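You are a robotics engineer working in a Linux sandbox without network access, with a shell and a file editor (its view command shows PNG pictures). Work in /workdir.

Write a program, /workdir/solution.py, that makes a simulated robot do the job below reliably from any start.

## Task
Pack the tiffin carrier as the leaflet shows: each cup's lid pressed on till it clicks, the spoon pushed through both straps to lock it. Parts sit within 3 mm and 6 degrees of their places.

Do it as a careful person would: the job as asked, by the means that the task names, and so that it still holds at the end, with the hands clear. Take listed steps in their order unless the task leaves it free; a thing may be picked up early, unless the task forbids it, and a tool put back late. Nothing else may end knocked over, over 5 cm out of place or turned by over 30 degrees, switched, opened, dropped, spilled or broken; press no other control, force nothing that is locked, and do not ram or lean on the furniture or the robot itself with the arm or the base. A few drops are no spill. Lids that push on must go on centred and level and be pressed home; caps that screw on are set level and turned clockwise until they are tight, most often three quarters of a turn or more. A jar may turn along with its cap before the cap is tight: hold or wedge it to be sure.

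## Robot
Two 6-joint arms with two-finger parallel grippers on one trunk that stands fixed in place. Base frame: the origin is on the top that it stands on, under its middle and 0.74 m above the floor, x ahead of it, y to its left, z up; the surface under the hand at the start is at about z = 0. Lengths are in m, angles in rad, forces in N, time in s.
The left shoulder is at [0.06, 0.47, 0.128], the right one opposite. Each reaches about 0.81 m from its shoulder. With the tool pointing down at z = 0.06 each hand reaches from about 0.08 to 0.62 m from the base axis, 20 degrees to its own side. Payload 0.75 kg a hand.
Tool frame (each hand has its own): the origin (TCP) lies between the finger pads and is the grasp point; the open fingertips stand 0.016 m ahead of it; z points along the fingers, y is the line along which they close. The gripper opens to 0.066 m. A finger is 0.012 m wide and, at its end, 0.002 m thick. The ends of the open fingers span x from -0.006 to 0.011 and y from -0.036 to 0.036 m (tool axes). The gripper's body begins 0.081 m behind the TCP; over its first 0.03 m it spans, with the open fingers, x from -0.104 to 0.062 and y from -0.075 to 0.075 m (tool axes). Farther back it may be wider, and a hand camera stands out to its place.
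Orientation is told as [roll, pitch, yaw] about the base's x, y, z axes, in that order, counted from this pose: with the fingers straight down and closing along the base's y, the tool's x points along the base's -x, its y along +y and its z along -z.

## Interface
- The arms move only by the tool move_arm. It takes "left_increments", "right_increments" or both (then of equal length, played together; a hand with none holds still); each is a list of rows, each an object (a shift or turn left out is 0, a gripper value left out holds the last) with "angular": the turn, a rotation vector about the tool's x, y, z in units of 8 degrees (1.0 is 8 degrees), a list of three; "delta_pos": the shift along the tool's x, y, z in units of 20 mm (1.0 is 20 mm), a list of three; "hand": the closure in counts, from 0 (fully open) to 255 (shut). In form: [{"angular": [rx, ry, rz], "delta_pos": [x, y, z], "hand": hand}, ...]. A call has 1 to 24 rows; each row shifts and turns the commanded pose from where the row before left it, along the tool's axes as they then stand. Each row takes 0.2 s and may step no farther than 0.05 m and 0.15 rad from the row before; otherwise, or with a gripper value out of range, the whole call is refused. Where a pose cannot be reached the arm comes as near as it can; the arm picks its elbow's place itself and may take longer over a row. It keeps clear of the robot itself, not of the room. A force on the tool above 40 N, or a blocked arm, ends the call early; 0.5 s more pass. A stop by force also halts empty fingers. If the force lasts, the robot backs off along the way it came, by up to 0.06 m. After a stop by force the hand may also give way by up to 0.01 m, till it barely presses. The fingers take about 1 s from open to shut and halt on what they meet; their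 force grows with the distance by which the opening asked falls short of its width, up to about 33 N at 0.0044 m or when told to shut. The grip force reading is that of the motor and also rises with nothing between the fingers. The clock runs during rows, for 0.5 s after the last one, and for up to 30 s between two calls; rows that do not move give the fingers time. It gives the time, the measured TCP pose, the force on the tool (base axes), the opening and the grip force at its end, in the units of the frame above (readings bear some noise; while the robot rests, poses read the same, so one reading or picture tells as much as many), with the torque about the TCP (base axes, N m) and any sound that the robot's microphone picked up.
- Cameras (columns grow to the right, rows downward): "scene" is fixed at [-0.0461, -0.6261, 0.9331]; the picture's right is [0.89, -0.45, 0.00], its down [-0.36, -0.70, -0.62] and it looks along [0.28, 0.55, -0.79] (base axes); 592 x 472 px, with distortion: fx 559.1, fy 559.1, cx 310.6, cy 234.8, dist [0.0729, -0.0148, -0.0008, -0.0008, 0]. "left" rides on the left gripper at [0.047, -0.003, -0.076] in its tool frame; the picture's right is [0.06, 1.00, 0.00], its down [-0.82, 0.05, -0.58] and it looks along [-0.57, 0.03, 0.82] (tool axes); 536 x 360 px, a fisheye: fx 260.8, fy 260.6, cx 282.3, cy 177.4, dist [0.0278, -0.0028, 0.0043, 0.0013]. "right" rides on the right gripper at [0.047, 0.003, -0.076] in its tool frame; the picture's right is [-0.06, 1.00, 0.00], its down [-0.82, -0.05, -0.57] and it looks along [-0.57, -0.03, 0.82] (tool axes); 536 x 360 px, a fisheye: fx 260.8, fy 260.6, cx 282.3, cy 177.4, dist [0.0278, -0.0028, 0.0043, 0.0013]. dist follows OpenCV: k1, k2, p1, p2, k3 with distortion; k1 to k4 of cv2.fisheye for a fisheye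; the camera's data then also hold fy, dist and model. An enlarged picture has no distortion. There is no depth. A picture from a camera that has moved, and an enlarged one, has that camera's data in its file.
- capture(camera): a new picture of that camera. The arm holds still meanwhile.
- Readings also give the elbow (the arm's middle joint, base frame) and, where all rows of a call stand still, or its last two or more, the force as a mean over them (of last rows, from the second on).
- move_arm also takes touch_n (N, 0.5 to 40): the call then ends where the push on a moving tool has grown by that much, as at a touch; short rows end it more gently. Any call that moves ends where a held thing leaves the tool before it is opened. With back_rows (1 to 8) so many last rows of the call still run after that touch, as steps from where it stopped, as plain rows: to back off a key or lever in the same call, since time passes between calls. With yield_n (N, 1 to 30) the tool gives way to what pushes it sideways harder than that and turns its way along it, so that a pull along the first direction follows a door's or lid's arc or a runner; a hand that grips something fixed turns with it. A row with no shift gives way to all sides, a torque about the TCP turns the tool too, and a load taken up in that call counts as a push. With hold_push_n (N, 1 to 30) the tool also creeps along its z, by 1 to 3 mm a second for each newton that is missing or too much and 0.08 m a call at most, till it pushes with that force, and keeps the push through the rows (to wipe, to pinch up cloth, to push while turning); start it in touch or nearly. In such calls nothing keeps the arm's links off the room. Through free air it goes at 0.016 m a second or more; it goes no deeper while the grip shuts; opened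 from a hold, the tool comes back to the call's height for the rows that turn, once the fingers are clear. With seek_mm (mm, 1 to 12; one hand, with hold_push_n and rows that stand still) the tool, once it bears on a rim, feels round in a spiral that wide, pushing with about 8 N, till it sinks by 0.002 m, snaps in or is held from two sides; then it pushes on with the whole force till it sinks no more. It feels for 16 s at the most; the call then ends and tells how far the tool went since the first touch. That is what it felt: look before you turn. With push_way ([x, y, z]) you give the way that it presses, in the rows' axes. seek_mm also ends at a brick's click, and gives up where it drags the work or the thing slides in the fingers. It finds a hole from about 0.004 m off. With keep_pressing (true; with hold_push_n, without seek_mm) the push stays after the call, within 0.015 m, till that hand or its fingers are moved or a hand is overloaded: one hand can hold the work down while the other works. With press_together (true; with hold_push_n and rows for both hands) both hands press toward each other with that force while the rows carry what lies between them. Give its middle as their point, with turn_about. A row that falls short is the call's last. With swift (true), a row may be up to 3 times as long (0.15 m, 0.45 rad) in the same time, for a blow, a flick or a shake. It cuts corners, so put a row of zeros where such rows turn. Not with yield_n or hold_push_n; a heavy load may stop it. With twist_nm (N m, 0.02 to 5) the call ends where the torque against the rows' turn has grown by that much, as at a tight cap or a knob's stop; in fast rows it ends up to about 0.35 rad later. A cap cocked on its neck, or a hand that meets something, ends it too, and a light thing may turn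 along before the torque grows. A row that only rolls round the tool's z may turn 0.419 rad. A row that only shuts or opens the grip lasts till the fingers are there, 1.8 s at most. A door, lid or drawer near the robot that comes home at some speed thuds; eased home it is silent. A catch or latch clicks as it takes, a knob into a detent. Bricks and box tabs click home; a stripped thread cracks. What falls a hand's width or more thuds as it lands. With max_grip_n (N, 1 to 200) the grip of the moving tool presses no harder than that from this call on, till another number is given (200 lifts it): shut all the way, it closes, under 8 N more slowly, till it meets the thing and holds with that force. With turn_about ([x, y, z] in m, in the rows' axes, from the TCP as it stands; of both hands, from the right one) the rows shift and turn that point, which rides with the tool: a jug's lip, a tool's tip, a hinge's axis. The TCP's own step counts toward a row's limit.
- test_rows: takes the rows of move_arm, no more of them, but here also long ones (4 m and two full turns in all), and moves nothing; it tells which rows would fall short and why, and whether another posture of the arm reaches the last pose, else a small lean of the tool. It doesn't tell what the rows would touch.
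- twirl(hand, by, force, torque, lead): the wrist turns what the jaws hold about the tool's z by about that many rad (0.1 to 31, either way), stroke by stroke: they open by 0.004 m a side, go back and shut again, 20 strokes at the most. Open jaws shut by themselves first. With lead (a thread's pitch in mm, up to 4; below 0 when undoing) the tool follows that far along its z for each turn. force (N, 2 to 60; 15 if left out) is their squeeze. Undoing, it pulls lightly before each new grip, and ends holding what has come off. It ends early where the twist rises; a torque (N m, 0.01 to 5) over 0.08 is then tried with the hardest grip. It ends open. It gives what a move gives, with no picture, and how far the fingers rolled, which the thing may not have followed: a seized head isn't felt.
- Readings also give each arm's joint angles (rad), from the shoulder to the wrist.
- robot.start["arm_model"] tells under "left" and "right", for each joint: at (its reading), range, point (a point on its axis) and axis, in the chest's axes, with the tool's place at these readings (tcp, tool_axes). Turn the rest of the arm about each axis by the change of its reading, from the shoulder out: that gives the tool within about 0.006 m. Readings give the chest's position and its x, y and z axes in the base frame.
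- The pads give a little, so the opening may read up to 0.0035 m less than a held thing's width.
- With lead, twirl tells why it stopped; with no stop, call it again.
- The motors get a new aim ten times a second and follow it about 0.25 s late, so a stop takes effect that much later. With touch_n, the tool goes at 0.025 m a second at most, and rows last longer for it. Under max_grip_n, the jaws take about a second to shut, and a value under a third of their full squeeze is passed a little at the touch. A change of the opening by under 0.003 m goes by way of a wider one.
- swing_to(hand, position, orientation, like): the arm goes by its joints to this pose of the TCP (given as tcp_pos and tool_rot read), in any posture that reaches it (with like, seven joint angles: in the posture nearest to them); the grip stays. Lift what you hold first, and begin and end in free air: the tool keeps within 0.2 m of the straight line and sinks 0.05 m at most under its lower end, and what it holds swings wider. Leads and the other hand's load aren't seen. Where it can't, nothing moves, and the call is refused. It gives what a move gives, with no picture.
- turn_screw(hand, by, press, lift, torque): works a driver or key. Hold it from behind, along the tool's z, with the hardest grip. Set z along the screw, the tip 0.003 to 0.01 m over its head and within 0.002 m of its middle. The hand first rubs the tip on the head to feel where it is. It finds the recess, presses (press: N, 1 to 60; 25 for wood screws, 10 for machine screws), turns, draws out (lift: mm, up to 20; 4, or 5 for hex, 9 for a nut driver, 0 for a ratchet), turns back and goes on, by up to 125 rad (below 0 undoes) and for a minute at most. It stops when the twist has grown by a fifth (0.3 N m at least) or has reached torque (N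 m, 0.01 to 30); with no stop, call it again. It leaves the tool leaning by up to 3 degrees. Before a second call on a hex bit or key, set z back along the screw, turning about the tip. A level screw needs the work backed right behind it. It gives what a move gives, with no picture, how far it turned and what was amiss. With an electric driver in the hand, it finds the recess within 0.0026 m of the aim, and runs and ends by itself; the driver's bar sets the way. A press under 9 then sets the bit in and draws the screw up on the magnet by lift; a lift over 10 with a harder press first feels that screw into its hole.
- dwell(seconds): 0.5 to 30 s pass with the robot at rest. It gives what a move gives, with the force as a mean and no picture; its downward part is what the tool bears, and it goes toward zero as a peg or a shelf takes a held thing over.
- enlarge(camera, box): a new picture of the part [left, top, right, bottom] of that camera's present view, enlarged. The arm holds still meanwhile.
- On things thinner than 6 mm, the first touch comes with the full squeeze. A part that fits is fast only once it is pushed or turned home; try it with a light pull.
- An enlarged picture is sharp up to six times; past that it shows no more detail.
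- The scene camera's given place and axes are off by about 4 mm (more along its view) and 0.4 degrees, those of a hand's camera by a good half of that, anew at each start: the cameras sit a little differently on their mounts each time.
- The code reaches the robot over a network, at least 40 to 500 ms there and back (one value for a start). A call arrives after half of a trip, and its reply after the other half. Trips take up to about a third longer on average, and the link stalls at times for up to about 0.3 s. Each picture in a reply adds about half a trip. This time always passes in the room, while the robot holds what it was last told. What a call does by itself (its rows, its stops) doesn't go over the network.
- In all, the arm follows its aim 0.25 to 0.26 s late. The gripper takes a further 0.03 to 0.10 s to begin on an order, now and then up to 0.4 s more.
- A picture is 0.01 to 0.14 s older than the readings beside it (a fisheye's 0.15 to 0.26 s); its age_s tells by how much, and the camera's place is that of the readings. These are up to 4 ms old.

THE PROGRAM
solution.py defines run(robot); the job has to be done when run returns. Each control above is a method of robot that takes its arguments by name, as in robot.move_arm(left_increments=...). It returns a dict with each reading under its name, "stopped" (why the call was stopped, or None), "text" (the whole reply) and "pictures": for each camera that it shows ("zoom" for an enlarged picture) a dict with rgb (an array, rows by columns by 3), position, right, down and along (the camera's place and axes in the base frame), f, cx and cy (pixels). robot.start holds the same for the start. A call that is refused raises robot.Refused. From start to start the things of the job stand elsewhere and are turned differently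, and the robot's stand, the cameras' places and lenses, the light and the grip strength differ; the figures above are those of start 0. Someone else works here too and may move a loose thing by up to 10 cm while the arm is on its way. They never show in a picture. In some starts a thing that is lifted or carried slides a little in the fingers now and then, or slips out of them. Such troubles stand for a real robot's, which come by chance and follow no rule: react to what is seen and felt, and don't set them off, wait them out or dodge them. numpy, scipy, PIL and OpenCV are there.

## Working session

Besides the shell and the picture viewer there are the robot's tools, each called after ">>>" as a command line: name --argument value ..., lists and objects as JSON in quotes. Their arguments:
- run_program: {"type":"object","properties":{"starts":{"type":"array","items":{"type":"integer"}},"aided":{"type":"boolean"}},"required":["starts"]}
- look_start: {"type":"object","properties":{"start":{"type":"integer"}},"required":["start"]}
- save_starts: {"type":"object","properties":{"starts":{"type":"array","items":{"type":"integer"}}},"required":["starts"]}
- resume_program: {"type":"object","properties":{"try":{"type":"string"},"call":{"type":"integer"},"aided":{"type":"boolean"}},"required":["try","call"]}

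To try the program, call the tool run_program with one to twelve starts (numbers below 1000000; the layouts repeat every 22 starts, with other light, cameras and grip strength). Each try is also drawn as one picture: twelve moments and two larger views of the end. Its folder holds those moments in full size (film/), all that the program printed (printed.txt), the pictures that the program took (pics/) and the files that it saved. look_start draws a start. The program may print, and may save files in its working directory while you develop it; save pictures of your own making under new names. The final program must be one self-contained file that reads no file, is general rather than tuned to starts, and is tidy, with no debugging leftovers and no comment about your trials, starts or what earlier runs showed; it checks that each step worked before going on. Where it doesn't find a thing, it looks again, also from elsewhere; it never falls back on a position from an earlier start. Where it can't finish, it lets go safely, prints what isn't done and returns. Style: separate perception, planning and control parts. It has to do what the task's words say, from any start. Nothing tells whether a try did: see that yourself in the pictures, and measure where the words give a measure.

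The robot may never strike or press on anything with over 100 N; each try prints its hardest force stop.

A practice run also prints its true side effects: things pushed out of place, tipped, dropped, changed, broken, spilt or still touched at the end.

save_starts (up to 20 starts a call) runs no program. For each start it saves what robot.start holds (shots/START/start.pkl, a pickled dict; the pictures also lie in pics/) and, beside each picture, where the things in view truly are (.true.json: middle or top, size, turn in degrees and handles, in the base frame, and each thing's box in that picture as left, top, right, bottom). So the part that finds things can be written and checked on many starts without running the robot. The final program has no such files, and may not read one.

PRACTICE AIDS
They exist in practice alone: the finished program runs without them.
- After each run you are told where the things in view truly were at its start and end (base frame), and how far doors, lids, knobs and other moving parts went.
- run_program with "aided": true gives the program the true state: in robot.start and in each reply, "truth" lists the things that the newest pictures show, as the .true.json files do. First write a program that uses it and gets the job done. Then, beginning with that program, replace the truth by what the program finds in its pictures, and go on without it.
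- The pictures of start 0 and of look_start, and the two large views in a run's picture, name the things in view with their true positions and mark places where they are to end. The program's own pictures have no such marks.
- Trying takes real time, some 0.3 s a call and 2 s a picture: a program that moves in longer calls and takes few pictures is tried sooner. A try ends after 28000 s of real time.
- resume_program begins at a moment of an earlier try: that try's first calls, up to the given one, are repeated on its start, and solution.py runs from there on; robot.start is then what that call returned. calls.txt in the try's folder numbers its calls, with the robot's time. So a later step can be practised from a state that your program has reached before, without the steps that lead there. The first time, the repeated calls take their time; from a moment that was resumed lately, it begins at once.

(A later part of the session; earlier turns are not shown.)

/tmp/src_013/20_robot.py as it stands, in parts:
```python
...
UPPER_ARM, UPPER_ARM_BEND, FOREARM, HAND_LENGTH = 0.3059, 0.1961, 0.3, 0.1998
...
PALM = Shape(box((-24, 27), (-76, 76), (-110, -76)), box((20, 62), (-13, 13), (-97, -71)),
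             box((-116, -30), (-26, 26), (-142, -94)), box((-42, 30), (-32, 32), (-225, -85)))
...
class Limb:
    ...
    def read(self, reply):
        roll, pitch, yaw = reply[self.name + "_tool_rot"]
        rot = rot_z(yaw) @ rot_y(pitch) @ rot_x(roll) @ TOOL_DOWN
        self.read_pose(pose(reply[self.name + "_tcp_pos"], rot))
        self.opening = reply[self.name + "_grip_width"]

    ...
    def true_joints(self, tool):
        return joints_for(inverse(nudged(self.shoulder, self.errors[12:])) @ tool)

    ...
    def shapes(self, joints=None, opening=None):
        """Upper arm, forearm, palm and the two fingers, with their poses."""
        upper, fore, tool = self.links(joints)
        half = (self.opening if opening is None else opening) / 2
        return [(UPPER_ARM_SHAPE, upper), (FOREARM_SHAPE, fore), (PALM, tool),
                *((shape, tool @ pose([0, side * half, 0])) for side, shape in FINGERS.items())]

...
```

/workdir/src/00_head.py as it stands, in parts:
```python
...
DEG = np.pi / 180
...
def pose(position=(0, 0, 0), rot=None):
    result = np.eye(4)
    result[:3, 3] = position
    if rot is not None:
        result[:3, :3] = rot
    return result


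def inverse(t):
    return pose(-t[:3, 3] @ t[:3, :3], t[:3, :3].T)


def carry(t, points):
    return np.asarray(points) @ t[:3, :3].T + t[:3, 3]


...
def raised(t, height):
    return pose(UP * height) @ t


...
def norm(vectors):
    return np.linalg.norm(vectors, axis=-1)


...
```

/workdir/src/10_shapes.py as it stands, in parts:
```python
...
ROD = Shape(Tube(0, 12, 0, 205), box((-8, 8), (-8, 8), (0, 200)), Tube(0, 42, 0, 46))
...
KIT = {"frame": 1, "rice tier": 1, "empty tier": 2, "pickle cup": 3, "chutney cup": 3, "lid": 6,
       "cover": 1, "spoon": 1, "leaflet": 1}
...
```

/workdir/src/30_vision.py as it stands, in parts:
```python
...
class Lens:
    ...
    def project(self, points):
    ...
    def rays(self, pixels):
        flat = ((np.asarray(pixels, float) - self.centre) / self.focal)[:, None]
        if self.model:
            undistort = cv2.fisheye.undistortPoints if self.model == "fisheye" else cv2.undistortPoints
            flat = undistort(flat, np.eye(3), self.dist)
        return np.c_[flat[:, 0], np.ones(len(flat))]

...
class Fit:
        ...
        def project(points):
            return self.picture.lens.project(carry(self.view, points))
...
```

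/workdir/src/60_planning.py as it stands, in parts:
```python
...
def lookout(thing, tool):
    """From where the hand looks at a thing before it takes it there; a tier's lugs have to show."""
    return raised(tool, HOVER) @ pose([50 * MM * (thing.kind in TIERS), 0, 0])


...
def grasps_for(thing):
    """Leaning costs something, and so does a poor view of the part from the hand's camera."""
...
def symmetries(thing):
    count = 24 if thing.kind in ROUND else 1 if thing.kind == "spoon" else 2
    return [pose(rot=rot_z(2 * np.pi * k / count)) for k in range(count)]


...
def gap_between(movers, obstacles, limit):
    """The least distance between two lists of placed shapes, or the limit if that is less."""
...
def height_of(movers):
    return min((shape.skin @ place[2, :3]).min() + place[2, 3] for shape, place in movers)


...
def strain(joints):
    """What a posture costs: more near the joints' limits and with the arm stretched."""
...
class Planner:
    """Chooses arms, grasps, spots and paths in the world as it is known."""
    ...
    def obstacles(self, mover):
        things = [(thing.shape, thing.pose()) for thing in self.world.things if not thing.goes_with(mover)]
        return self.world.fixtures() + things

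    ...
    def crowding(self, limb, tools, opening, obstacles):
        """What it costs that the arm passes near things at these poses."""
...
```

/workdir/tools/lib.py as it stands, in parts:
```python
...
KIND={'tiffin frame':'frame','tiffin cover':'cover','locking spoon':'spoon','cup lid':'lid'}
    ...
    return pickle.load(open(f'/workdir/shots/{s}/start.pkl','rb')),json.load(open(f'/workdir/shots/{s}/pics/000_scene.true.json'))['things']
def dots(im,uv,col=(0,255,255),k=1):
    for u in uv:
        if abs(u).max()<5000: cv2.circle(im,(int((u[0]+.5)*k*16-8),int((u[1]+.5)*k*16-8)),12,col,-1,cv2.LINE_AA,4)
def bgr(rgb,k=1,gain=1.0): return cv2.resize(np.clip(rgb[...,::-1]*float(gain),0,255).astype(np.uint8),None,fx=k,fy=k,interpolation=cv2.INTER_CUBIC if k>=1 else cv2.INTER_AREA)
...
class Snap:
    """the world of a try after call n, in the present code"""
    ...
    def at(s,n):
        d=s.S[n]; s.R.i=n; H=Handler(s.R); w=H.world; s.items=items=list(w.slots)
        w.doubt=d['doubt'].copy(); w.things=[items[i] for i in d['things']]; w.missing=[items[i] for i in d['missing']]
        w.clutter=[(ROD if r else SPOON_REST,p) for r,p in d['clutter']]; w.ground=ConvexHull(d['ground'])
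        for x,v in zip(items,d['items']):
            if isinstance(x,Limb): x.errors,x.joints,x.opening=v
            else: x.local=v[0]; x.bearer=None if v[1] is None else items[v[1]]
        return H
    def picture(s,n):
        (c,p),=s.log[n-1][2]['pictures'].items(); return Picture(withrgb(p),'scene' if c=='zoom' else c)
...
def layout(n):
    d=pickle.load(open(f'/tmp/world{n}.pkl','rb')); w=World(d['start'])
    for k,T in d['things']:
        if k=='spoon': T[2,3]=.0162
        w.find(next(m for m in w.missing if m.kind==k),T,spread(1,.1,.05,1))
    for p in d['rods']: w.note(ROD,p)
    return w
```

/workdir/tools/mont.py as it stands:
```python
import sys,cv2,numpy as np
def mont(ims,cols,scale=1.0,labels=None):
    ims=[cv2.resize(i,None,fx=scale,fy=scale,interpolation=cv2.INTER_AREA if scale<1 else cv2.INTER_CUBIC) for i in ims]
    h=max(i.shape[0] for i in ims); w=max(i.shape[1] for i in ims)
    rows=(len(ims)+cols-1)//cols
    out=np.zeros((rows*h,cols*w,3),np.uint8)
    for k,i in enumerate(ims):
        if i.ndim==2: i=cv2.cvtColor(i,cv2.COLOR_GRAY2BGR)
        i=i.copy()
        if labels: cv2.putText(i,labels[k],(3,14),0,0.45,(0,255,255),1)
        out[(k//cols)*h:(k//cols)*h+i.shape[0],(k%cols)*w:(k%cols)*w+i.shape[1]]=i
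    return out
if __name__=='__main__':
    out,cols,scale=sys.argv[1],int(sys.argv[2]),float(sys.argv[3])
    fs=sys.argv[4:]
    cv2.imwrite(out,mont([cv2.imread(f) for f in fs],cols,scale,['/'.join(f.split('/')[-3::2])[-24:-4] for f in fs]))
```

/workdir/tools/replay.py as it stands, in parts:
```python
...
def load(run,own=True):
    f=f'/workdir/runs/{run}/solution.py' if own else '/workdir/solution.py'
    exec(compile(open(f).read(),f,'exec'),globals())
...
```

View /tmp/a.png

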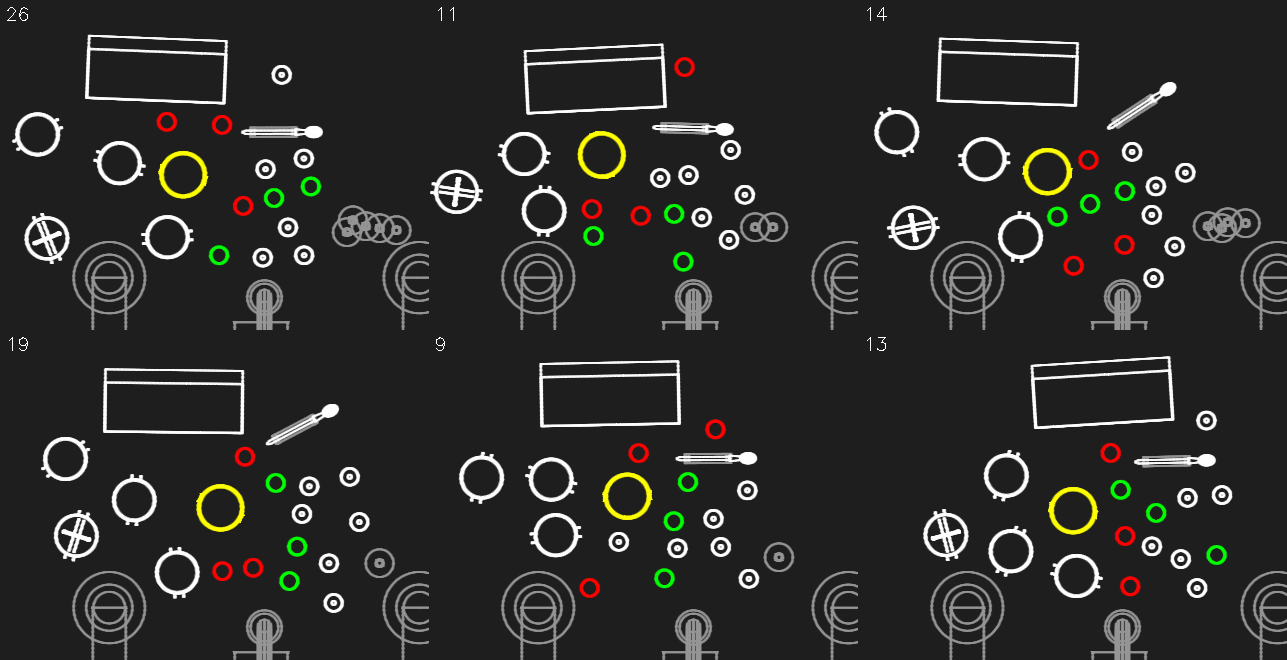

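```bash
cd /workdir && export OMP_NUM_THREADS=1 OPENBLAS_NUM_THREADS=1 && sed -i 's/^def dots(im,uv,col=(0,255,255),k=1):/def dots(im,uv,col=(0,255,255),k=1,r=12):/; s/int((u\[1\]+.5)\*k\*16-8)),12,col/int((u[1]+.5)*k*16-8)),r,col/' tools/lib.py && cat > exp/p2.py <<'EOF'
exec(open('/workdir/tools/lib.py').read())
def why(n,kind,xy,top=8):
    w=layout(n); P=Planner(w); t=min((t for t in w.things if t.kind==kind),key=lambda t:norm(t.pose()[:2,3]-xy)); obs=P.obstacles(t); out=[]
    for g in grasps_for(t):
        for l in w.limbs.values():
            for tn in symmetries(t):
                tool=t.pose()@tn@g.tool; ways=[tool,raised(tool,.025),lookout(t,tool)]
                j=[l.true_joints(x) for x in ways]
                wr=[norm((inverse(l.shoulder)@x@pose([0,0,-HAND_LENGTH]))[:3,3]) for x in ways]
                out.append((max(wr),l.name,round(g.cost,1),round(np.arccos(-tool[2,2])/DEG),np.array(wr)*1e3,j[0],[round(strain(x),1) for x in j],ways,g,l))
    print('==',n,kind); seen=set()
    for o in sorted(out,key=lambda o:o[0]):
        if (o[1],id(o[8])) in seen: continue
        seen.add((o[1],id(o[8]))); print(*o[1:7],round(P.crowding(o[9],o[7],o[8].opening,obs),1), round(height_of([(PALM,o[7][0])])*1e3))
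        if len(seen)>=top: break
if __name__=='__main__':
    why(26,'lid',(.675,-.05)); why(14,'spoon',(0,0),14)
EOF
python3 exp/p2.py
```

```text
== 26 lid
right 3.6 54 [571.52 572.51 577.03] [ 0.62  1.02  0.87 -0.25  0.32 -2.85] [np.float64(2.2), np.float64(2.2), np.float64(2.3)] inf -18
right 3.6 54 [575.26 576.46 581.34] [ 0.62  1.03  0.83 -0.23  0.34  0.27] [np.float64(2.0), np.float64(1.7), np.float64(1.6)] inf 17
right 3.3 50 [580.69 582.18 587.52] [ 0.62  1.05  0.78 -0.16  0.45 -2.93] [np.float64(2.6), np.float64(2.7), np.float64(3.1)] inf -7
right 3.3 50 [584.86 586.53 592.2 ] [ 0.62  1.07  0.72 -0.15  0.48  0.2 ] [np.float64(2.2), np.float64(2.0), np.float64(2.3)] inf 24
right 3.0 45 [593.53 595.56 601.81] [ 0.62  1.11  0.6  -0.11  0.65 -2.99] [np.float64(3.9), np.float64(4.4), np.float64(6.1)] inf 7
right 3.0 45 [598.17 600.36 606.89] [ 0.61  1.15  0.52 -0.1   0.7   0.14] [np.float64(4.2), np.float64(4.6), inf] inf 33
right 2.5 38 [613.7  616.36 623.66] [ 0.61  1.29  0.2  -0.07  1.   -3.04] [inf, inf, inf] inf 26
right 2.5 38 [618.88 621.68 629.19] [ 0.61  1.28  0.2  -0.06  1.    0.1 ] [inf, inf, inf] inf 45
== 14 spoon
right 4.0 16 [608.49 612.78 622.95] [ 0.58  1.22  0.2  -0.    1.44 -1.57] [inf, inf, inf] inf 80
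right 12.0 16 [608.5  612.78 622.95] [0.57 1.22 0.2  0.   1.44 1.56] [inf, inf, inf] inf 80
right 13.0 22 [611.61 615.67 625.43] [ 0.66  1.23  0.2  -0.29  1.46  1.69] [inf, inf, inf] inf 73
right 5.0 22 [611.71 615.76 625.52] [ 0.49  1.23  0.2   0.29  1.46 -1.69] [inf, inf, inf] inf 73
right 13.0 22 [612.36 616.35 625.99] [ 0.67  1.23  0.2  -0.29  1.46 -1.44] [inf, inf, inf] inf 72
right 13.0 22 [612.47 616.45 626.09] [0.48 1.23 0.2  0.29 1.46 1.44] [inf, inf, inf] inf 72
left 15.6 56 [624.6  625.42 629.41] [-0.81  1.36  0.2   0.03  0.61 -2.83] [inf, inf, inf] inf -20
right 13.9 32 [619.49 622.87 631.41] [ 0.74  1.26  0.2  -0.53  1.5   1.78] [inf, inf, inf] inf 59
right 5.9 32 [619.67 623.05 631.59] [ 0.42  1.26  0.2   0.53  1.5  -1.79] [inf, inf, inf] inf 59
right 13.9 32 [620.83 624.09 632.42] [ 0.74  1.26  0.2  -0.53  1.5  -1.35] [inf, inf, inf] inf 48
right 13.9 32 [621.02 624.28 632.6 ] [0.41 1.26 0.2  0.53 1.5  1.35] [inf, inf, inf] inf 48
left 13.6 54 [627.81 628.78 633.01] [-0.79  1.36  0.2  -0.14  0.65 -2.8 ] [inf, inf, inf] inf -18
left 15.6 56 [628.02 629.03 633.34] [-0.82  1.35  0.2   0.03  0.62  0.3 ] [inf, inf, inf] inf 17
left 11.6 54 [631.49 632.5  636.8 ] [-0.76  1.35  0.2  -0.3   0.68 -2.77] [inf, inf, inf] inf -15
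```

```bash
cd /workdir && export OMP_NUM_THREADS=1 OPENBLAS_NUM_THREADS=1 && cat > exp/p3.py <<'EOF'
exec(open('/workdir/tools/lib.py').read())
for n in (26,11,14,19,13):
    w=layout(n)
    print(n,'rods',[(p[:2,3]*1e3).round() for s,p in w.clutter if s is ROD])
    for t in pickle.load(open(f'/tmp/sv{n}.pkl','rb'))['truth']:
        if KIND.get(t['name'],t['name']) not in KIT: print('   ',t['name'],t['centre'],t.get('size'),t.get('foot_top_z'),t.get('yaw'))
w=layout(26); l=w.limbs['right']; P=Planner(w)
j=np.array([ 0.62,1.07,0.72,-0.15,0.48,0.2 ])
for i,s in enumerate(l.shapes(j,.03)):
    print(i,[ (round(gap_between([s],[o],.05)*1e3),(o[1][:2,3]*1e3).round()) for o in P.obstacles(l) if gap_between([s],[o],.05)<.05])
EOF
python3 exp/p3.py; ls runs | tr '\n' ' '; grep -n "def rods" -A22 src/50_finder.py
```

```text
26 rods [array([ 234., -268.]), array([ 216., -307.]), array([ 210., -349.]), array([ 204., -400.]), array([ 198., -250.])]
11 rods [array([ 213., -187.]), array([ 213., -241.])]
14 rods [array([ 228., -319.]), array([ 225., -373.]), array([ 216., -259.]), array([ 210., -301.])]
19 rods [array([ 195., -349.])]
13 rods []
0 [(47, array([  60., -470.])), (6, array([ 234., -268.])), (17, array([ 216., -307.])), (4, array([ 210., -349.])), (0, array([ 204., -400.])), (31, array([ 198., -250.]))]
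1 [(9, array([ 234., -268.])), (24, array([ 216., -307.])), (42, array([ 210., -349.])), (44, array([ 198., -250.]))]
2 [(43, array([501., -53.])), (45, array([501., -53.]))]
3 [(2, array([675., -52.]))]
4 [(2, array([675., -52.]))]
003_start0 004_start0 005_start0 005_start11 005_start15 005_start3 006_start16 006_start17 006_start33 007_start17 008_start0 008_start10 009_start10 009_start5 010_start10 010_start13 010_start5 010_start7 011_start0 011_start1 011_start10 011_start11 011_start2 011_start26 011_start3 011_start5 011_start6 011_start7 011_start8 011_start9 012_start12 012_start13 012_start14 012_start15 012_start16 012_start17 012_start18 012_start19 012_start20 012_start21 013_start0 013_start12 013_start17 013_start3 014_start17 015_start17 015_start3 55:    def rods(self):
56-        """The places of the upright blue rods that the picture shows."""
57-        red, green, blue = np.moveaxis(cv2.GaussianBlur(self.picture.rgb, (0, 0), 1) + 4.0, 2, 0)
58-        bluish = np.pad((blue > 1.12 * green) & (blue > 1.5 * red), 2).astype(np.float32)
59-        grid = np.stack(np.meshgrid(*(np.arange(*span, 3 * MM) for span in TABLE.T), 0), axis=-1)[:, :, 0]
60-        share = np.mean([sample(bluish, self.pixels(grid.reshape(-1, 3) + UP * z) + 2)
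61-                         for z in np.linspace(55, 180, 9) * MM], axis=0).reshape(grid.shape[:2])
62-        return [pose(grid[v, u]) for u, v in peaks(cv2.GaussianBlur(share, (0, 0), 1), 8, 8) if share[v, u] > 0.7]
63-
64-    def pixels(self, points):
65-        return self.picture.lens.project(carry(inverse(self.camera), points))
66-
67-    def from_above(self, height):
68-        """The picture's edge points, with normals and weights, as if they all lay at this height."""
69-        picture, eye = self.picture, self.camera[:3, 3]
70-        rays = [picture.lens.rays(spots) @ self.camera[:3, :3].T
71-                for spots in (picture.spots, picture.spots + picture.normals[:, ::-1] * [1, -1])]
72-        spots, ahead = (eye[:2] + ray[:, :2] * (height - eye[2]) / np.minimum(ray[:, 2:], -1e-3) for ray in rays)
73-        return spots, unit(ahead - spots)[:, ::-1] * [1, -1], picture.weights
74-
75-    def candidates(self, kind, floor):
76-        shape, yaws = SHAPES[kind], SWEPT_YAWS.get(kind, [0])
77-        floor += 12 * MM * (kind == "spoon")
```

```bash
cd /workdir && export OMP_NUM_THREADS=1 OPENBLAS_NUM_THREADS=1 && ls runs/011_start26/pics | grep png | tr '\n' ' '; cat tools/mont.py; python3 - <<'EOF'
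import pickle,glob,json
for n in (26,14,19,11):
    seen={}
    for f in glob.glob(f'/workdir/shots/{n}/pics/*.true.json'):
        d=json.load(open(f))
        for t in d['things']: seen[(t['name'],tuple(t['centre']))]=t
    print(n,sorted({k[0] for k in seen}))
EOF
```

```text
000_left.png 000_right.png 000_scene.png 008_scene.png 009_zoom.png 010_zoom.png 011_zoom.png 012_zoom.png 013_zoom.png 014_zoom.png 015_zoom.png 016_zoom.png 017_zoom.png 018_left.png 019_right.png 022_left.png 026_left.png 030_right.png 032_right.png import sys,cv2,numpy as np
def mont(ims,cols,scale=1.0,labels=None):
    ims=[cv2.resize(i,None,fx=scale,fy=scale,interpolation=cv2.INTER_AREA if scale<1 else cv2.INTER_CUBIC) for i in ims]
    h=max(i.shape[0] for i in ims); w=max(i.shape[1] for i in ims)
    rows=(len(ims)+cols-1)//cols
    out=np.zeros((rows*h,cols*w,3),np.uint8)
    for k,i in enumerate(ims):
        if i.ndim==2: i=cv2.cvtColor(i,cv2.COLOR_GRAY2BGR)
        i=i.copy()
        if labels: cv2.putText(i,labels[k],(3,14),0,0.45,(0,255,255),1)
        out[(k//cols)*h:(k//cols)*h+i.shape[0],(k%cols)*w:(k%cols)*w+i.shape[1]]=i
    return out
if __name__=='__main__':
    out,cols,scale=sys.argv[1],int(sys.argv[2]),float(sys.argv[3])
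    fs=sys.argv[4:]
    cv2.imwrite(out,mont([cv2.imread(f) for f in fs],cols,scale,['/'.join(f.split('/')[-3::2])[-24:-4] for f in fs]))
26 ['chutney cup', 'cup lid', 'empty tier', 'locking spoon', 'pickle cup', 'rice tier', 'tiffin cover', 'tiffin frame']
14 ['chutney cup', 'cup lid', 'empty tier', 'locking spoon', 'pickle cup', 'rice tier', 'tiffin cover', 'tiffin frame']
19 ['chutney cup', 'cup lid', 'empty tier', 'locking spoon', 'pickle cup', 'rice tier', 'tiffin cover', 'tiffin frame']
11 ['chutney cup', 'cup lid', 'empty tier', 'locking spoon', 'pickle cup', 'rice tier', 'tiffin cover', 'tiffin frame']
```

```bash
cd /workdir && python3 tools/mont.py /tmp/a.png 2 1.2 runs/011_start26/pics/008_scene.png runs/011_start26/pics/030_right.png runs/011_start11/pics/00[5-9]_scene.png  runs/011_start26/pics/032_right.png
```

```text
(no output)
```

View /tmp/a.png

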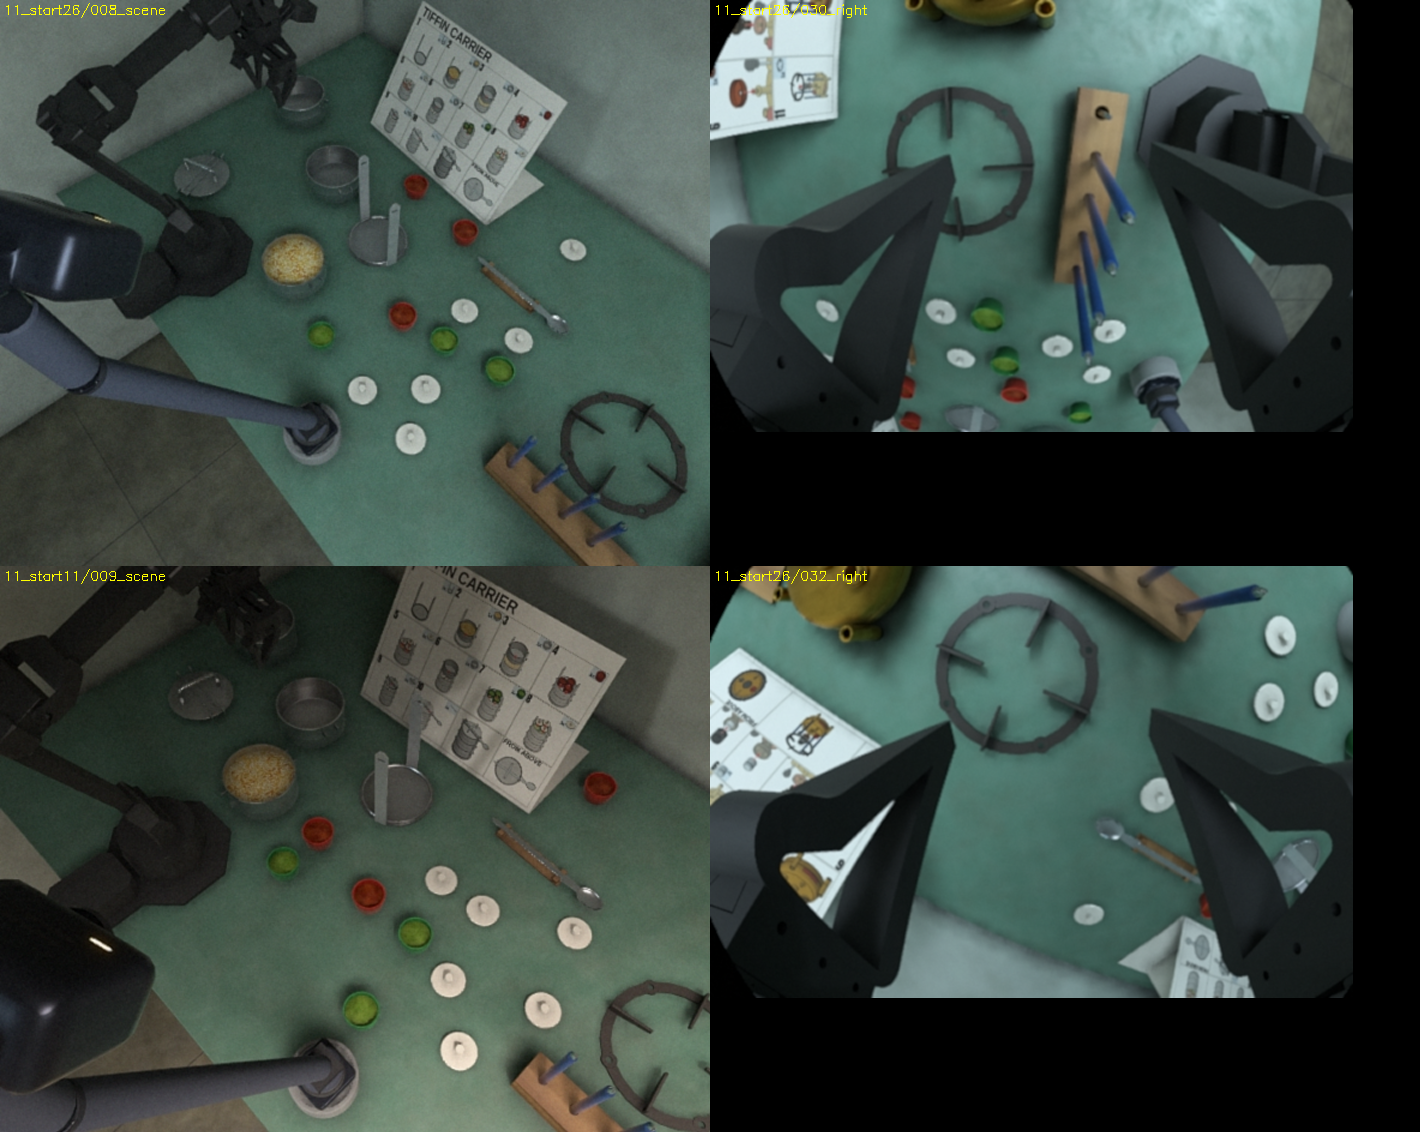

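```bash
cd /workdir && export OMP_NUM_THREADS=1 OPENBLAS_NUM_THREADS=1 && cat > exp/p4.py <<'EOF'
exec(open('/workdir/tools/lib.py').read())
ims=[]
for run in ('013_start0','013_start12','013_start3'):
    S=Snap(run)
    ns=[n for n in sorted(S.S) if 'right' in S.log[n-1][2]['pictures']][:1]
    zs=[n for n in sorted(S.S) if 'zoom' in S.log[n-1][2]['pictures']][:9]
    later=[n for n in sorted(S.S) if n>ns[0]][0]
    H=S.at(later); rods=[p for s,p in H.world.clutter if s is ROD]
    print(run,ns,[(p[:2,3]*1e3).round() for p in rods])
    H0=S.at(ns[0]); H.world.limbs['right'].joints=H0.world.limbs['right'].joints
    for n in (ns[0],zs[8]):
        pic=S.picture(n); im=bgr(pic.rgb,1.2 if n==ns[0] else 1,1.5); k=1.2 if n==ns[0] else 1
        for p in rods:
            pts=carry(p,np.array([[0,0,z] for z in (0,.05,.1,.15,.205)]))
            dots(im,pic.lens.project(carry(inverse(H.world.cameras[pic.camera].pose()),pts)),(0,255,255),k,24)
        ims.append(im[:470,:640])
cv2.imwrite('/tmp/a.png',mont(ims,2))
EOF
python3 exp/p4.py
```

```text
013_start0 [19] [array([ 228., -412.]), array([ 222., -364.]), array([ 201., -346.])]
013_start12 [19] [array([ 222., -166.]), array([ 222., -217.]), array([ 225., -268.]), array([ 231., -316.]), array([ 207., -139.])]
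013_start3 [19] [array([ 228., -217.]), array([ 231., -268.]), array([ 213., -190.]), array([ 207., -292.])]
```

View /tmp/a.png

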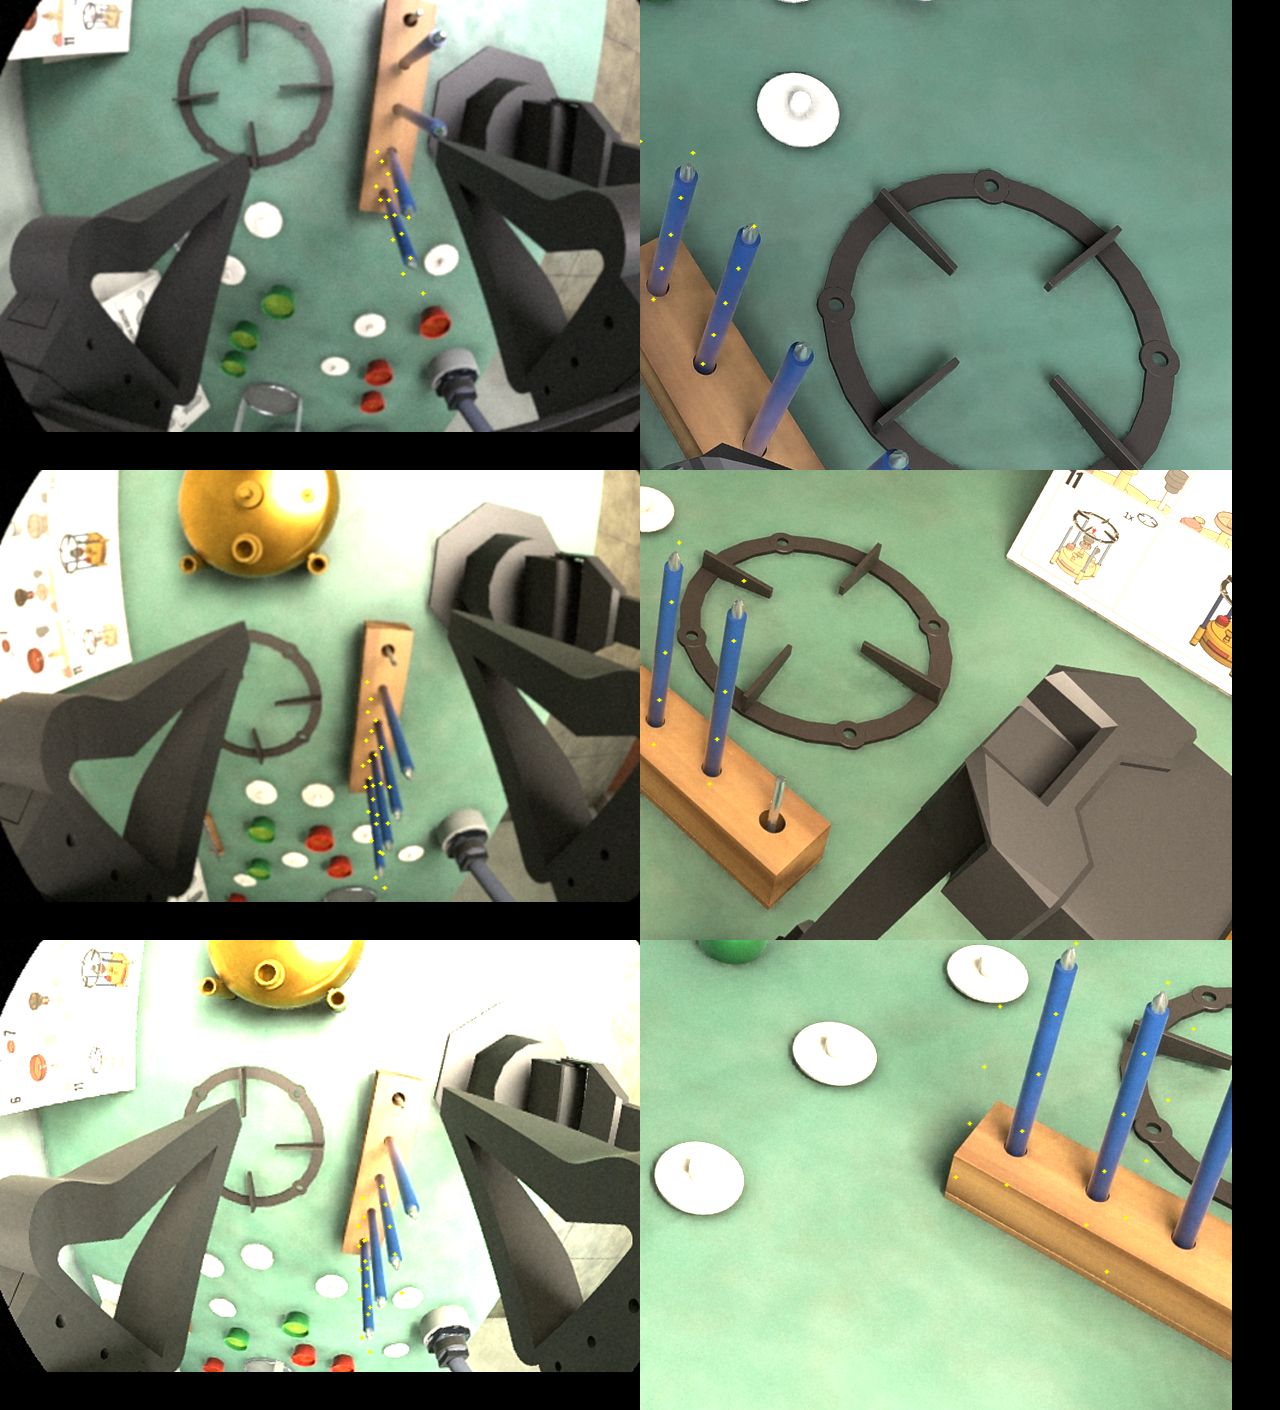

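```bash
cd /workdir && export OMP_NUM_THREADS=1 OPENBLAS_NUM_THREADS=1 && cat src/50_finder.py && cat > exp/p5.py <<'EOF'
exec(open('/workdir/tools/lib.py').read())
def setup(run):
    S=Snap(run)
    n0=[n for n in sorted(S.S) if 'right' in S.log[n-1][2]['pictures']][0]
    z=[n for n in sorted(S.S) if 'zoom' in S.log[n-1][2]['pictures']][8]
    H=S.at(max(S.S)); pic=S.picture(z); C=H.world.cameras['scene'].pose()
    def ray(u,v): return C[:3,:3]@pic.lens.rays(np.array([[u,v]],float))[0]
    def at(u,v,h): r=ray(u,v); return C[:3,3]+r*(h-C[2,3])/r[2]
    def hgt(u,v,p): r=ray(u,v); t=(p[:2]-C[:2,3])@r[:2]/(r[:2]@r[:2]); q=C[:3,3]+t*r; return q[2]*1e3,norm(q[:2]-p[:2])*1e3
    return at,hgt
at,hgt=setup('013_start3')
b=at(946-640,1194-940,0); print('corner',b*1e3,hgt(953-640,1151-940,b))
h=hgt(953-640,1151-940,b)[0]*1e-3
P={k:at(u-640,v-940,h) for k,(u,v) in dict(c1=(953,1151),c2=(999,1103),h1=(1016,1147),h2=(1098,1193),h3=(1186,1241),e=(1230,1315)).items()}
for k in P: print(k,P[k]*1e3)
print('tips',hgt(1071-640,949-940,P['h1']),hgt(1162-640,992-940,P['h2']),'blue top',hgt(1067-640,966-940,P['h1']),hgt(1158-640,1009-940,P['h2']))
print('thick',norm(at(1146-640,1010-940,.18)-at(1169-640,1013-940,.18))*1e3)
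at,hgt=setup('013_start12')
b=at(779-640,905-470,0); print('corner',b*1e3,hgt(778-640,874-470,b))
P={k:at(u-640,v-470,h) for k,(u,v) in dict(c1=(778,874),c2=(831,831),h3=(655,718),h4=(712,768),h5=(772,821)).items()}
for k in P: print(k,P[k]*1e3)
print('tips',hgt(674-640,551-470,P['h3']),hgt(739-640,599-470,P['h4']),'pricker',hgt(780-640,778-470,P['h5']))
EOF
python3 exp/p5.py
```

```text
# ======================================================================================
# Perception: finding things whose place is not known
#
# A thing's level edges at a few heights are swept over the picture's edges as seen from
# above. Each peak is then tested by its colour and by a fit of the whole outline.
# ======================================================================================

Sighting = namedtuple("Sighting", "score kind place fit")
TABLE = np.array([[-0.15, -0.7], [0.95, 1.0]])
RIMS = {"frame": [9.3, 5.2], "rice tier": [62], "empty tier": [62], "pickle cup": [32],
        "chutney cup": [32], "lid": [8.8], "cover": [9], "spoon": [0], "leaflet": [0, 260]}
SWEPT_YAWS = {"spoon": np.arange(0, 360, 4) * DEG, "leaflet": np.arange(-40, 40, 1) * DEG}
LUGGED = ("frame", "cover", *TIERS)
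LUG_TURNS = [pose(rot=rot_z(yaw * DEG)) for yaw in (*range(0, 90, 2), *range(-90, 0, 2))]
FACES = {"rice tier": (45, 55), "empty tier": (45, 55), "pickle cup": (25, 24), "chutney cup": (25, 24),
         "lid": (22, 9), "cover": (55, 9), "frame": (55, 5)}


def peaks(scores, distance, count):
    """The columns and rows of the highest local maxima."""
    highest = cv2.dilate(scores, np.ones((2 * distance + 1,) * 2))
    rows, columns = np.nonzero((scores >= highest) & (scores > 0.08))
    return np.c_[columns, rows][np.argsort(-scores[rows, columns])[:count]]


def disc(radius, height, least=0.0):
    """Points spread evenly over a level disc, or over its outer part."""
    share = np.linspace(least, 1, 90) ** 0.5
    angles = 2.4 * np.arange(90)
    return np.c_[radius * share * np.cos(angles), radius * share * np.sin(angles), 0 * share + height] * MM


class Search:
    """Looks for the missing things in one picture."""

    def __init__(self, eyes, picture):
        self.eyes, self.world, self.picture = eyes, eyes.world, picture
        self.camera = self.world.cameras[picture.camera].pose()

    def run(self, floor=0):
        """Takes in the best sightings first; each of them then hides the edges that it explains."""
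        world, readings = self.world, []
        sightings = [self.sighting(kind, place) for kind in sorted({thing.kind for thing in world.missing})
                     for place in self.candidates(kind, floor) if self.has_colour(kind, place)]
        for _, kind, place, _ in sorted((s for s in sightings if s.score > 0), key=lambda s: -s.score):
            wanted = [thing for thing in world.missing if thing.kind == kind]
            again = wanted and self.has_room(kind, place) and self.verify(kind, place)
            if again and again.score > 0:
                thing = min(wanted, key=lambda t: norm(t.pose()[:3, 3] - place[:3, 3]))
                world.find(thing, place, spread(200, 6 if kind == "spoon" else 0.1, 0.05, 1 if kind in ROUND else 30))
                readings.append(self.eyes.reading(again.fit, thing))
        if readings:
            world.update(*stacked(readings))

    def rods(self):
        """The places of the upright blue rods that the picture shows."""
        red, green, blue = np.moveaxis(cv2.GaussianBlur(self.picture.rgb, (0, 0), 1) + 4.0, 2, 0)
        bluish = np.pad((blue > 1.12 * green) & (blue > 1.5 * red), 2).astype(np.float32)
        grid = np.stack(np.meshgrid(*(np.arange(*span, 3 * MM) for span in TABLE.T), 0), axis=-1)[:, :, 0]
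        share = np.mean([sample(bluish, self.pixels(grid.reshape(-1, 3) + UP * z) + 2)
                         for z in np.linspace(55, 180, 9) * MM], axis=0).reshape(grid.shape[:2])
        return [pose(grid[v, u]) for u, v in peaks(cv2.GaussianBlur(share, (0, 0), 1), 8, 8) if share[v, u] > 0.7]

    def pixels(self, points):
        return self.picture.lens.project(carry(inverse(self.camera), points))

    def from_above(self, height):
        """The picture's edge points, with normals and weights, as if they all lay at this height."""
        picture, eye = self.picture, self.camera[:3, 3]
        rays = [picture.lens.rays(spots) @ self.camera[:3, :3].T
                for spots in (picture.spots, picture.spots + picture.normals[:, ::-1] * [1, -1])]
        spots, ahead = (eye[:2] + ray[:, :2] * (height - eye[2]) / np.minimum(ray[:, 2:], -1e-3) for ray in rays)
        return spots, unit(ahead - spots)[:, ::-1] * [1, -1], picture.weights

    def candidates(self, kind, floor):
        shape, yaws = SHAPES[kind], SWEPT_YAWS.get(kind, [0])
        floor += 12 * MM * (kind == "spoon")
        cell = 3.5 * MM if kind in SWEPT_YAWS else max(1.6 * MM, shape.high[1] / 30)
        solids = [s for s in shape.solids if s.drawn and (kind in SWEPT_YAWS or isinstance(s, Tube))]
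        samples = np.concatenate([solid.edges(3 * cell) for solid in solids])
        layers = [(EdgeMap(*self.from_above(floor + height * MM), *TABLE, cell),
                   samples[(abs(samples[:, 0, 2] - height * MM) < 1.5 * MM) & (abs(samples[:, 1, 2]) < 0.1)])
                  for height in RIMS[kind]]
        best = best_yaw = 0
        for yaw in yaws:
            turned = [(edges, rim[::1 + len(rim) // 70] @ rot_z(yaw).T) for edges, rim in layers]
            scores = np.mean([edges.sweep(rim[:, 0, :2], np.cross(rim[:, 1], UP)) for edges, rim in turned], axis=0)
            best, best_yaw = np.maximum(best, scores), np.where(scores > best, yaw, best_yaw)
        return [pose([*(TABLE[0] + cell * np.array([u, v])), floor], rot_z(best_yaw[v, u]))
                for u, v in peaks(best, 4, 8 if kind in SWEPT_YAWS else 60 if kind in ROUND else 16)]

    def colour(self, points):
        """Redness, yellowness and brightness, as logarithms, in the upper middle of their range."""
        points = unscreened(points[:, None], self.picture, self.camera, self.eyes.screens(self.picture))[:, 0]
        if len(points) < 10:
            return np.full(3, np.nan)
        red, green, blue = sample(self.picture.rgb, self.pixels(points)).T + 4
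        return np.percentile(np.log([red / green, green / blue, red + green + blue]), 60, axis=1)

    def has_colour(self, kind, place):
        if kind not in FACES:
            return True
        red, yellow, bright = self.colour(carry(place, disc(*FACES[kind])))
        if kind == "pickle cup":
            return red > 0.4
        if kind == "chutney cup":
            return red < 0 and yellow > 0.55
        if kind == "rice tier":
            return -0.05 < red < 0.4 and yellow > 0.28
        grey = abs(red) < 0.2 and yellow < 0.26
        return grey and (kind != "lid" or bright > self.colour(carry(place, disc(55, 0, 0.5)))[2] + 0.15)

    def has_room(self, kind, place):
        core = carry(place, SHAPES[kind].centre + 0.8 * (SHAPES[kind].skin - SHAPES[kind].centre))
        return all(t.shape.gap_to(carry(inverse(t.pose()), core), MM) > 0
                   for t in self.world.known() if t.bearer is None)

    def sighting(self, kind, place):
        """The best score and place among the yaws at which the lugs or straps are best borne out."""
        if kind not in LUGGED:
            return self.verify(kind, place)
        scores = self.lug_scores(kind, place, [])
        tops = np.flatnonzero((scores >= np.roll(scores, 1)) & (scores >= np.roll(scores, -1)))
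        return max((self.verify(kind, place @ LUG_TURNS[k]) for k in tops[np.argsort(-scores[tops])[:3]]),
                   key=lambda sighting: sighting.score)

    def lug_scores(self, kind, place, screens):
        """How well the picture bears out the lugs or straps at each of the turns."""
        picture, shape = self.picture, SHAPES[kind]
        fittings = [solid for solid in shape.solids if isinstance(solid, Hull)]
        pixel = norm(carry(place, shape.centre) - self.camera[:3, 3]) / picture.lens.focal[0]
        centre, reach = self.pixels(carry(place, shape.centre)), 1.6 * shape.radius / pixel
        edges = EdgeMap(picture.spots, picture.normals, picture.weights, centre - reach, centre + reach,
                        max(1, (2.5 if kind == "frame" else 1.2) * MM / pixel))

        def support(option):
            eye = carry(inverse(option), self.camera[:3, 3])
            samples = unscreened(placed(shape.outline(eye, 3 * MM, False, fittings), option),
                                 picture, self.camera, screens)
            spots, ahead = (self.pixels(samples[:, 0] + samples[:, 1] * d) for d in (0, MM))
            return (edges.support(spots, (ahead - spots)[:, ::-1] * [1, -1]) - 0.05).sum()

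        return np.array([support(place @ turn) for turn in LUG_TURNS])

    def verify(self, kind, place):
        """How well the picture bears out a thing there (above zero if it does), with the fitted place."""
        screens = self.eyes.screens(self.picture, margin=2 * MM)
        samples, share = visible_outline(SHAPES[kind], place, self.picture, self.camera, screens)
        if len(samples) < 16 or share < 0.4:
            return Sighting(-1, kind, place, None)
        fit = Fit(self.picture, self.camera, samples, place[:3, 3], spread(3, 0.1, 0.5, 2))
        score = fit.quality - 0.55 - 0.2 * (1 - share)
        return Sighting(score, kind, nudged(place, fit.delta * [1, 1, 0, 0, 0, 1]), fit)


corner [ 198.51 -191.2     0.  ] (np.float64(39.101972807957466), np.float64(2.0941960253607794))
c1 [ 197.86 -189.21   39.1 ]
c2 [ 250.22 -192.65   39.1 ]
h1 [ 225.   -216.68   39.1 ]
h2 [ 224.15 -269.29   39.1 ]
h3 [ 224.21 -322.46   39.1 ]
e [ 191.94 -360.8    39.1 ]
tips (np.float64(202.4677050447866), np.float64(0.31815826094838573)) (np.float64(203.5829038686593), np.float64(1.2591950897924271)) blue top (np.float64(189.79709857081295), np.float64(0.06702661772099405)) (np.float64(191.22840760056292), np.float64(0.4996490995462292))
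thick 11.966851273844128
corner [ 196.54 -404.1     0.  ] (np.float64(32.17296128839131), np.float64(4.963557279974546))
c1 [ 190.2  -401.77   39.1 ]
c2 [ 240.23 -405.05   39.1 ]
h3 [ 217.96 -270.67   39.1 ]
h4 [ 217.47 -323.71   39.1 ]
h5 [ 216.77 -375.64   39.1 ]
tips (np.float64(204.22933910056028), np.float64(1.1291965616811155)) (np.float64(204.89695253751873), np.float64(0.9961417468857111)) pricker (np.float64(84.55456710741515), np.float64(0.8920057653515024))
```

```bash
cd /workdir && grep -l "world{" exp/*.py tools/*.py; grep -l "sv{" exp/*.py tools/*.py; cat tools/replay.py tools/sub.py; python3 -c "
import pickle
d=pickle.load(open('/tmp/sv26.pkl','rb')); print(d.keys()); print([type(v) for v in d.values()])"; for f in $(grep -l "dump.*world{" exp/*.py); do cat $f; done
```

```text
tools/fake.py
tools/lib.py
tools/worlds.py
exp/p3.py
tools/fake.py
tools/surveys.py
# replays a try's replies through its own program (or the present one); use: exec(open(..).read()) then play(run, ...)
import sys,pickle,json,glob,numpy as np,cv2
sys.path.insert(0,'/workdir/tools')
from mont import mont
class Halt(BaseException): pass
def load(run,own=True):
    f=f'/workdir/runs/{run}/solution.py' if own else '/workdir/solution.py'
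    exec(compile(open(f).read(),f,'exec'),globals())
def loadlog(run):
    start,log=pickle.load(open(f'/workdir/runs/{run}/log.pkl','rb'))
    files=sorted((f for f in glob.glob(f'/workdir/runs/{run}/pics/*.png') if '/000_' not in f),key=lambda f:int(f.split('/')[-1].split('_')[0])); k=0
    for name,kw,d in log:
        for c,p in d['pictures'].items(): p['file']=files[k] if k<len(files) else None; k+=1
    return start,log
def withrgb(p):
    im=cv2.imdecode(p['png'],1) if 'png' in p else cv2.imread(p['file'])
    return dict(p,rgb=im[...,::-1].copy())
class Replay:
    class Refused(Exception): pass
    def __init__(s,run,stop=None):
        s.start,s.log=loadlog(run); s.i=0; s.stop=stop or len(s.log)
    def __getattr__(s,name):
        def f(**kw):
            if s.i>=s.stop: raise Halt()
            n,k,d=s.log[s.i]
            if n!=name: print('DIVERGED at',s.i,n,name); raise Halt()
            s.i+=1
            return dict(d,pictures={c:withrgb(p) for c,p in d['pictures'].items()})
        return f
def dots(im,uv,col=(0,255,255),k=1,r=12):
    for u in uv:
        if abs(u).max()<5000: cv2.circle(im,(int((u[0]+.5)*k*16-8),int((u[1]+.5)*k*16-8)),r,col,-1,cv2.LINE_AA,4)
def bgr(rgb,k=1,gain=1.0): return cv2.resize(np.clip(rgb[...,::-1]*float(gain),0,255).astype(np.uint8),None,fx=k,fy=k,interpolation=cv2.INTER_CUBIC if k>=1 else cv2.INTER_AREA)
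def play(name,stop=None,show=(),k=1.4,cols=2):
    ims={}; keep={}
    def hook(picture,anchor,fit):
        n=len(DEV.log); keep['picture']=picture
        if n in show:
            if n not in ims: ims[n]=bgr(picture.rgb,k,min(2.5,200/np.percentile(picture.rgb,97)))
            px=fit.projection(fit.delta)[0]
            dots(ims[n],px[fit.hits>0],(0,255,255),k); dots(ims[n],px[fit.hits==0],(255,0,255),k)
    DEV.hook=hook; DEV.log=[]; DEV.lines=[]
    init=Handler.__init__
    def g(s,*a): init(s,*a); keep['P']=s
    Handler.__init__=g
    try: run(Replay(name,stop or (max(show) if show else None)))
    except Halt: pass
    Handler.__init__=init
    if ims: cv2.imwrite('/workdir/v/a.png',mont(list(ims.values()),min(cols,len(ims)),1,[str(n) for n in ims]))
    return keep
def crops(name,wanted,size=420,cols=4,stop=None):
    """wanted: {call: kind}; draws each fit enlarged"""
    ims=[];labels=[]
    def hook(picture,anchor,fit):
        n=len(DEV.log)
        if getattr(anchor,'kind','-')==wanted.get(n):
            px=fit.projection(fit.delta)[0]; c=(px.min(0)+px.max(0))/2; h=np.ptp(px,axis=0).max()*.58; k=size/2/h
            im=cv2.warpAffine(picture.rgb,np.c_[np.eye(2)*k,size/2-c*k],(size,size),flags=cv2.INTER_CUBIC); im=bgr(im,1,min(3,220/np.percentile(im,99)))
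            q=(px-c)*k+size/2; dots(im,q[fit.hits>0],(0,255,255),1,16); dots(im,q[fit.hits==0],(255,0,255),1,16); ims.append(im); labels.append('%d q%.2f'%(n,fit.quality))
    DEV.hook=hook; DEV.log=[]; DEV.lines=[]
    try: run(Replay(name,max(wanted)))
    except Halt: pass
    cv2.imwrite('/workdir/v/a.png',mont(ims,min(cols,len(ims)),1,labels))
def sub(f,a,b):
    import glob; f=glob.glob('/workdir/src/%s*'%f)[0] if len(f)==2 else f
    s=open(f).read(); assert s.count(a)==1,(f,s.count(a),a); open(f,'w').write(s.replace(a,b))
dict_keys(['start', 'views', 'rest', 'mosaic', 'truth'])
[<class 'dict'>, <class 'list'>, <class 'dict'>, <class 'dict'>, <class 'list'>]
```

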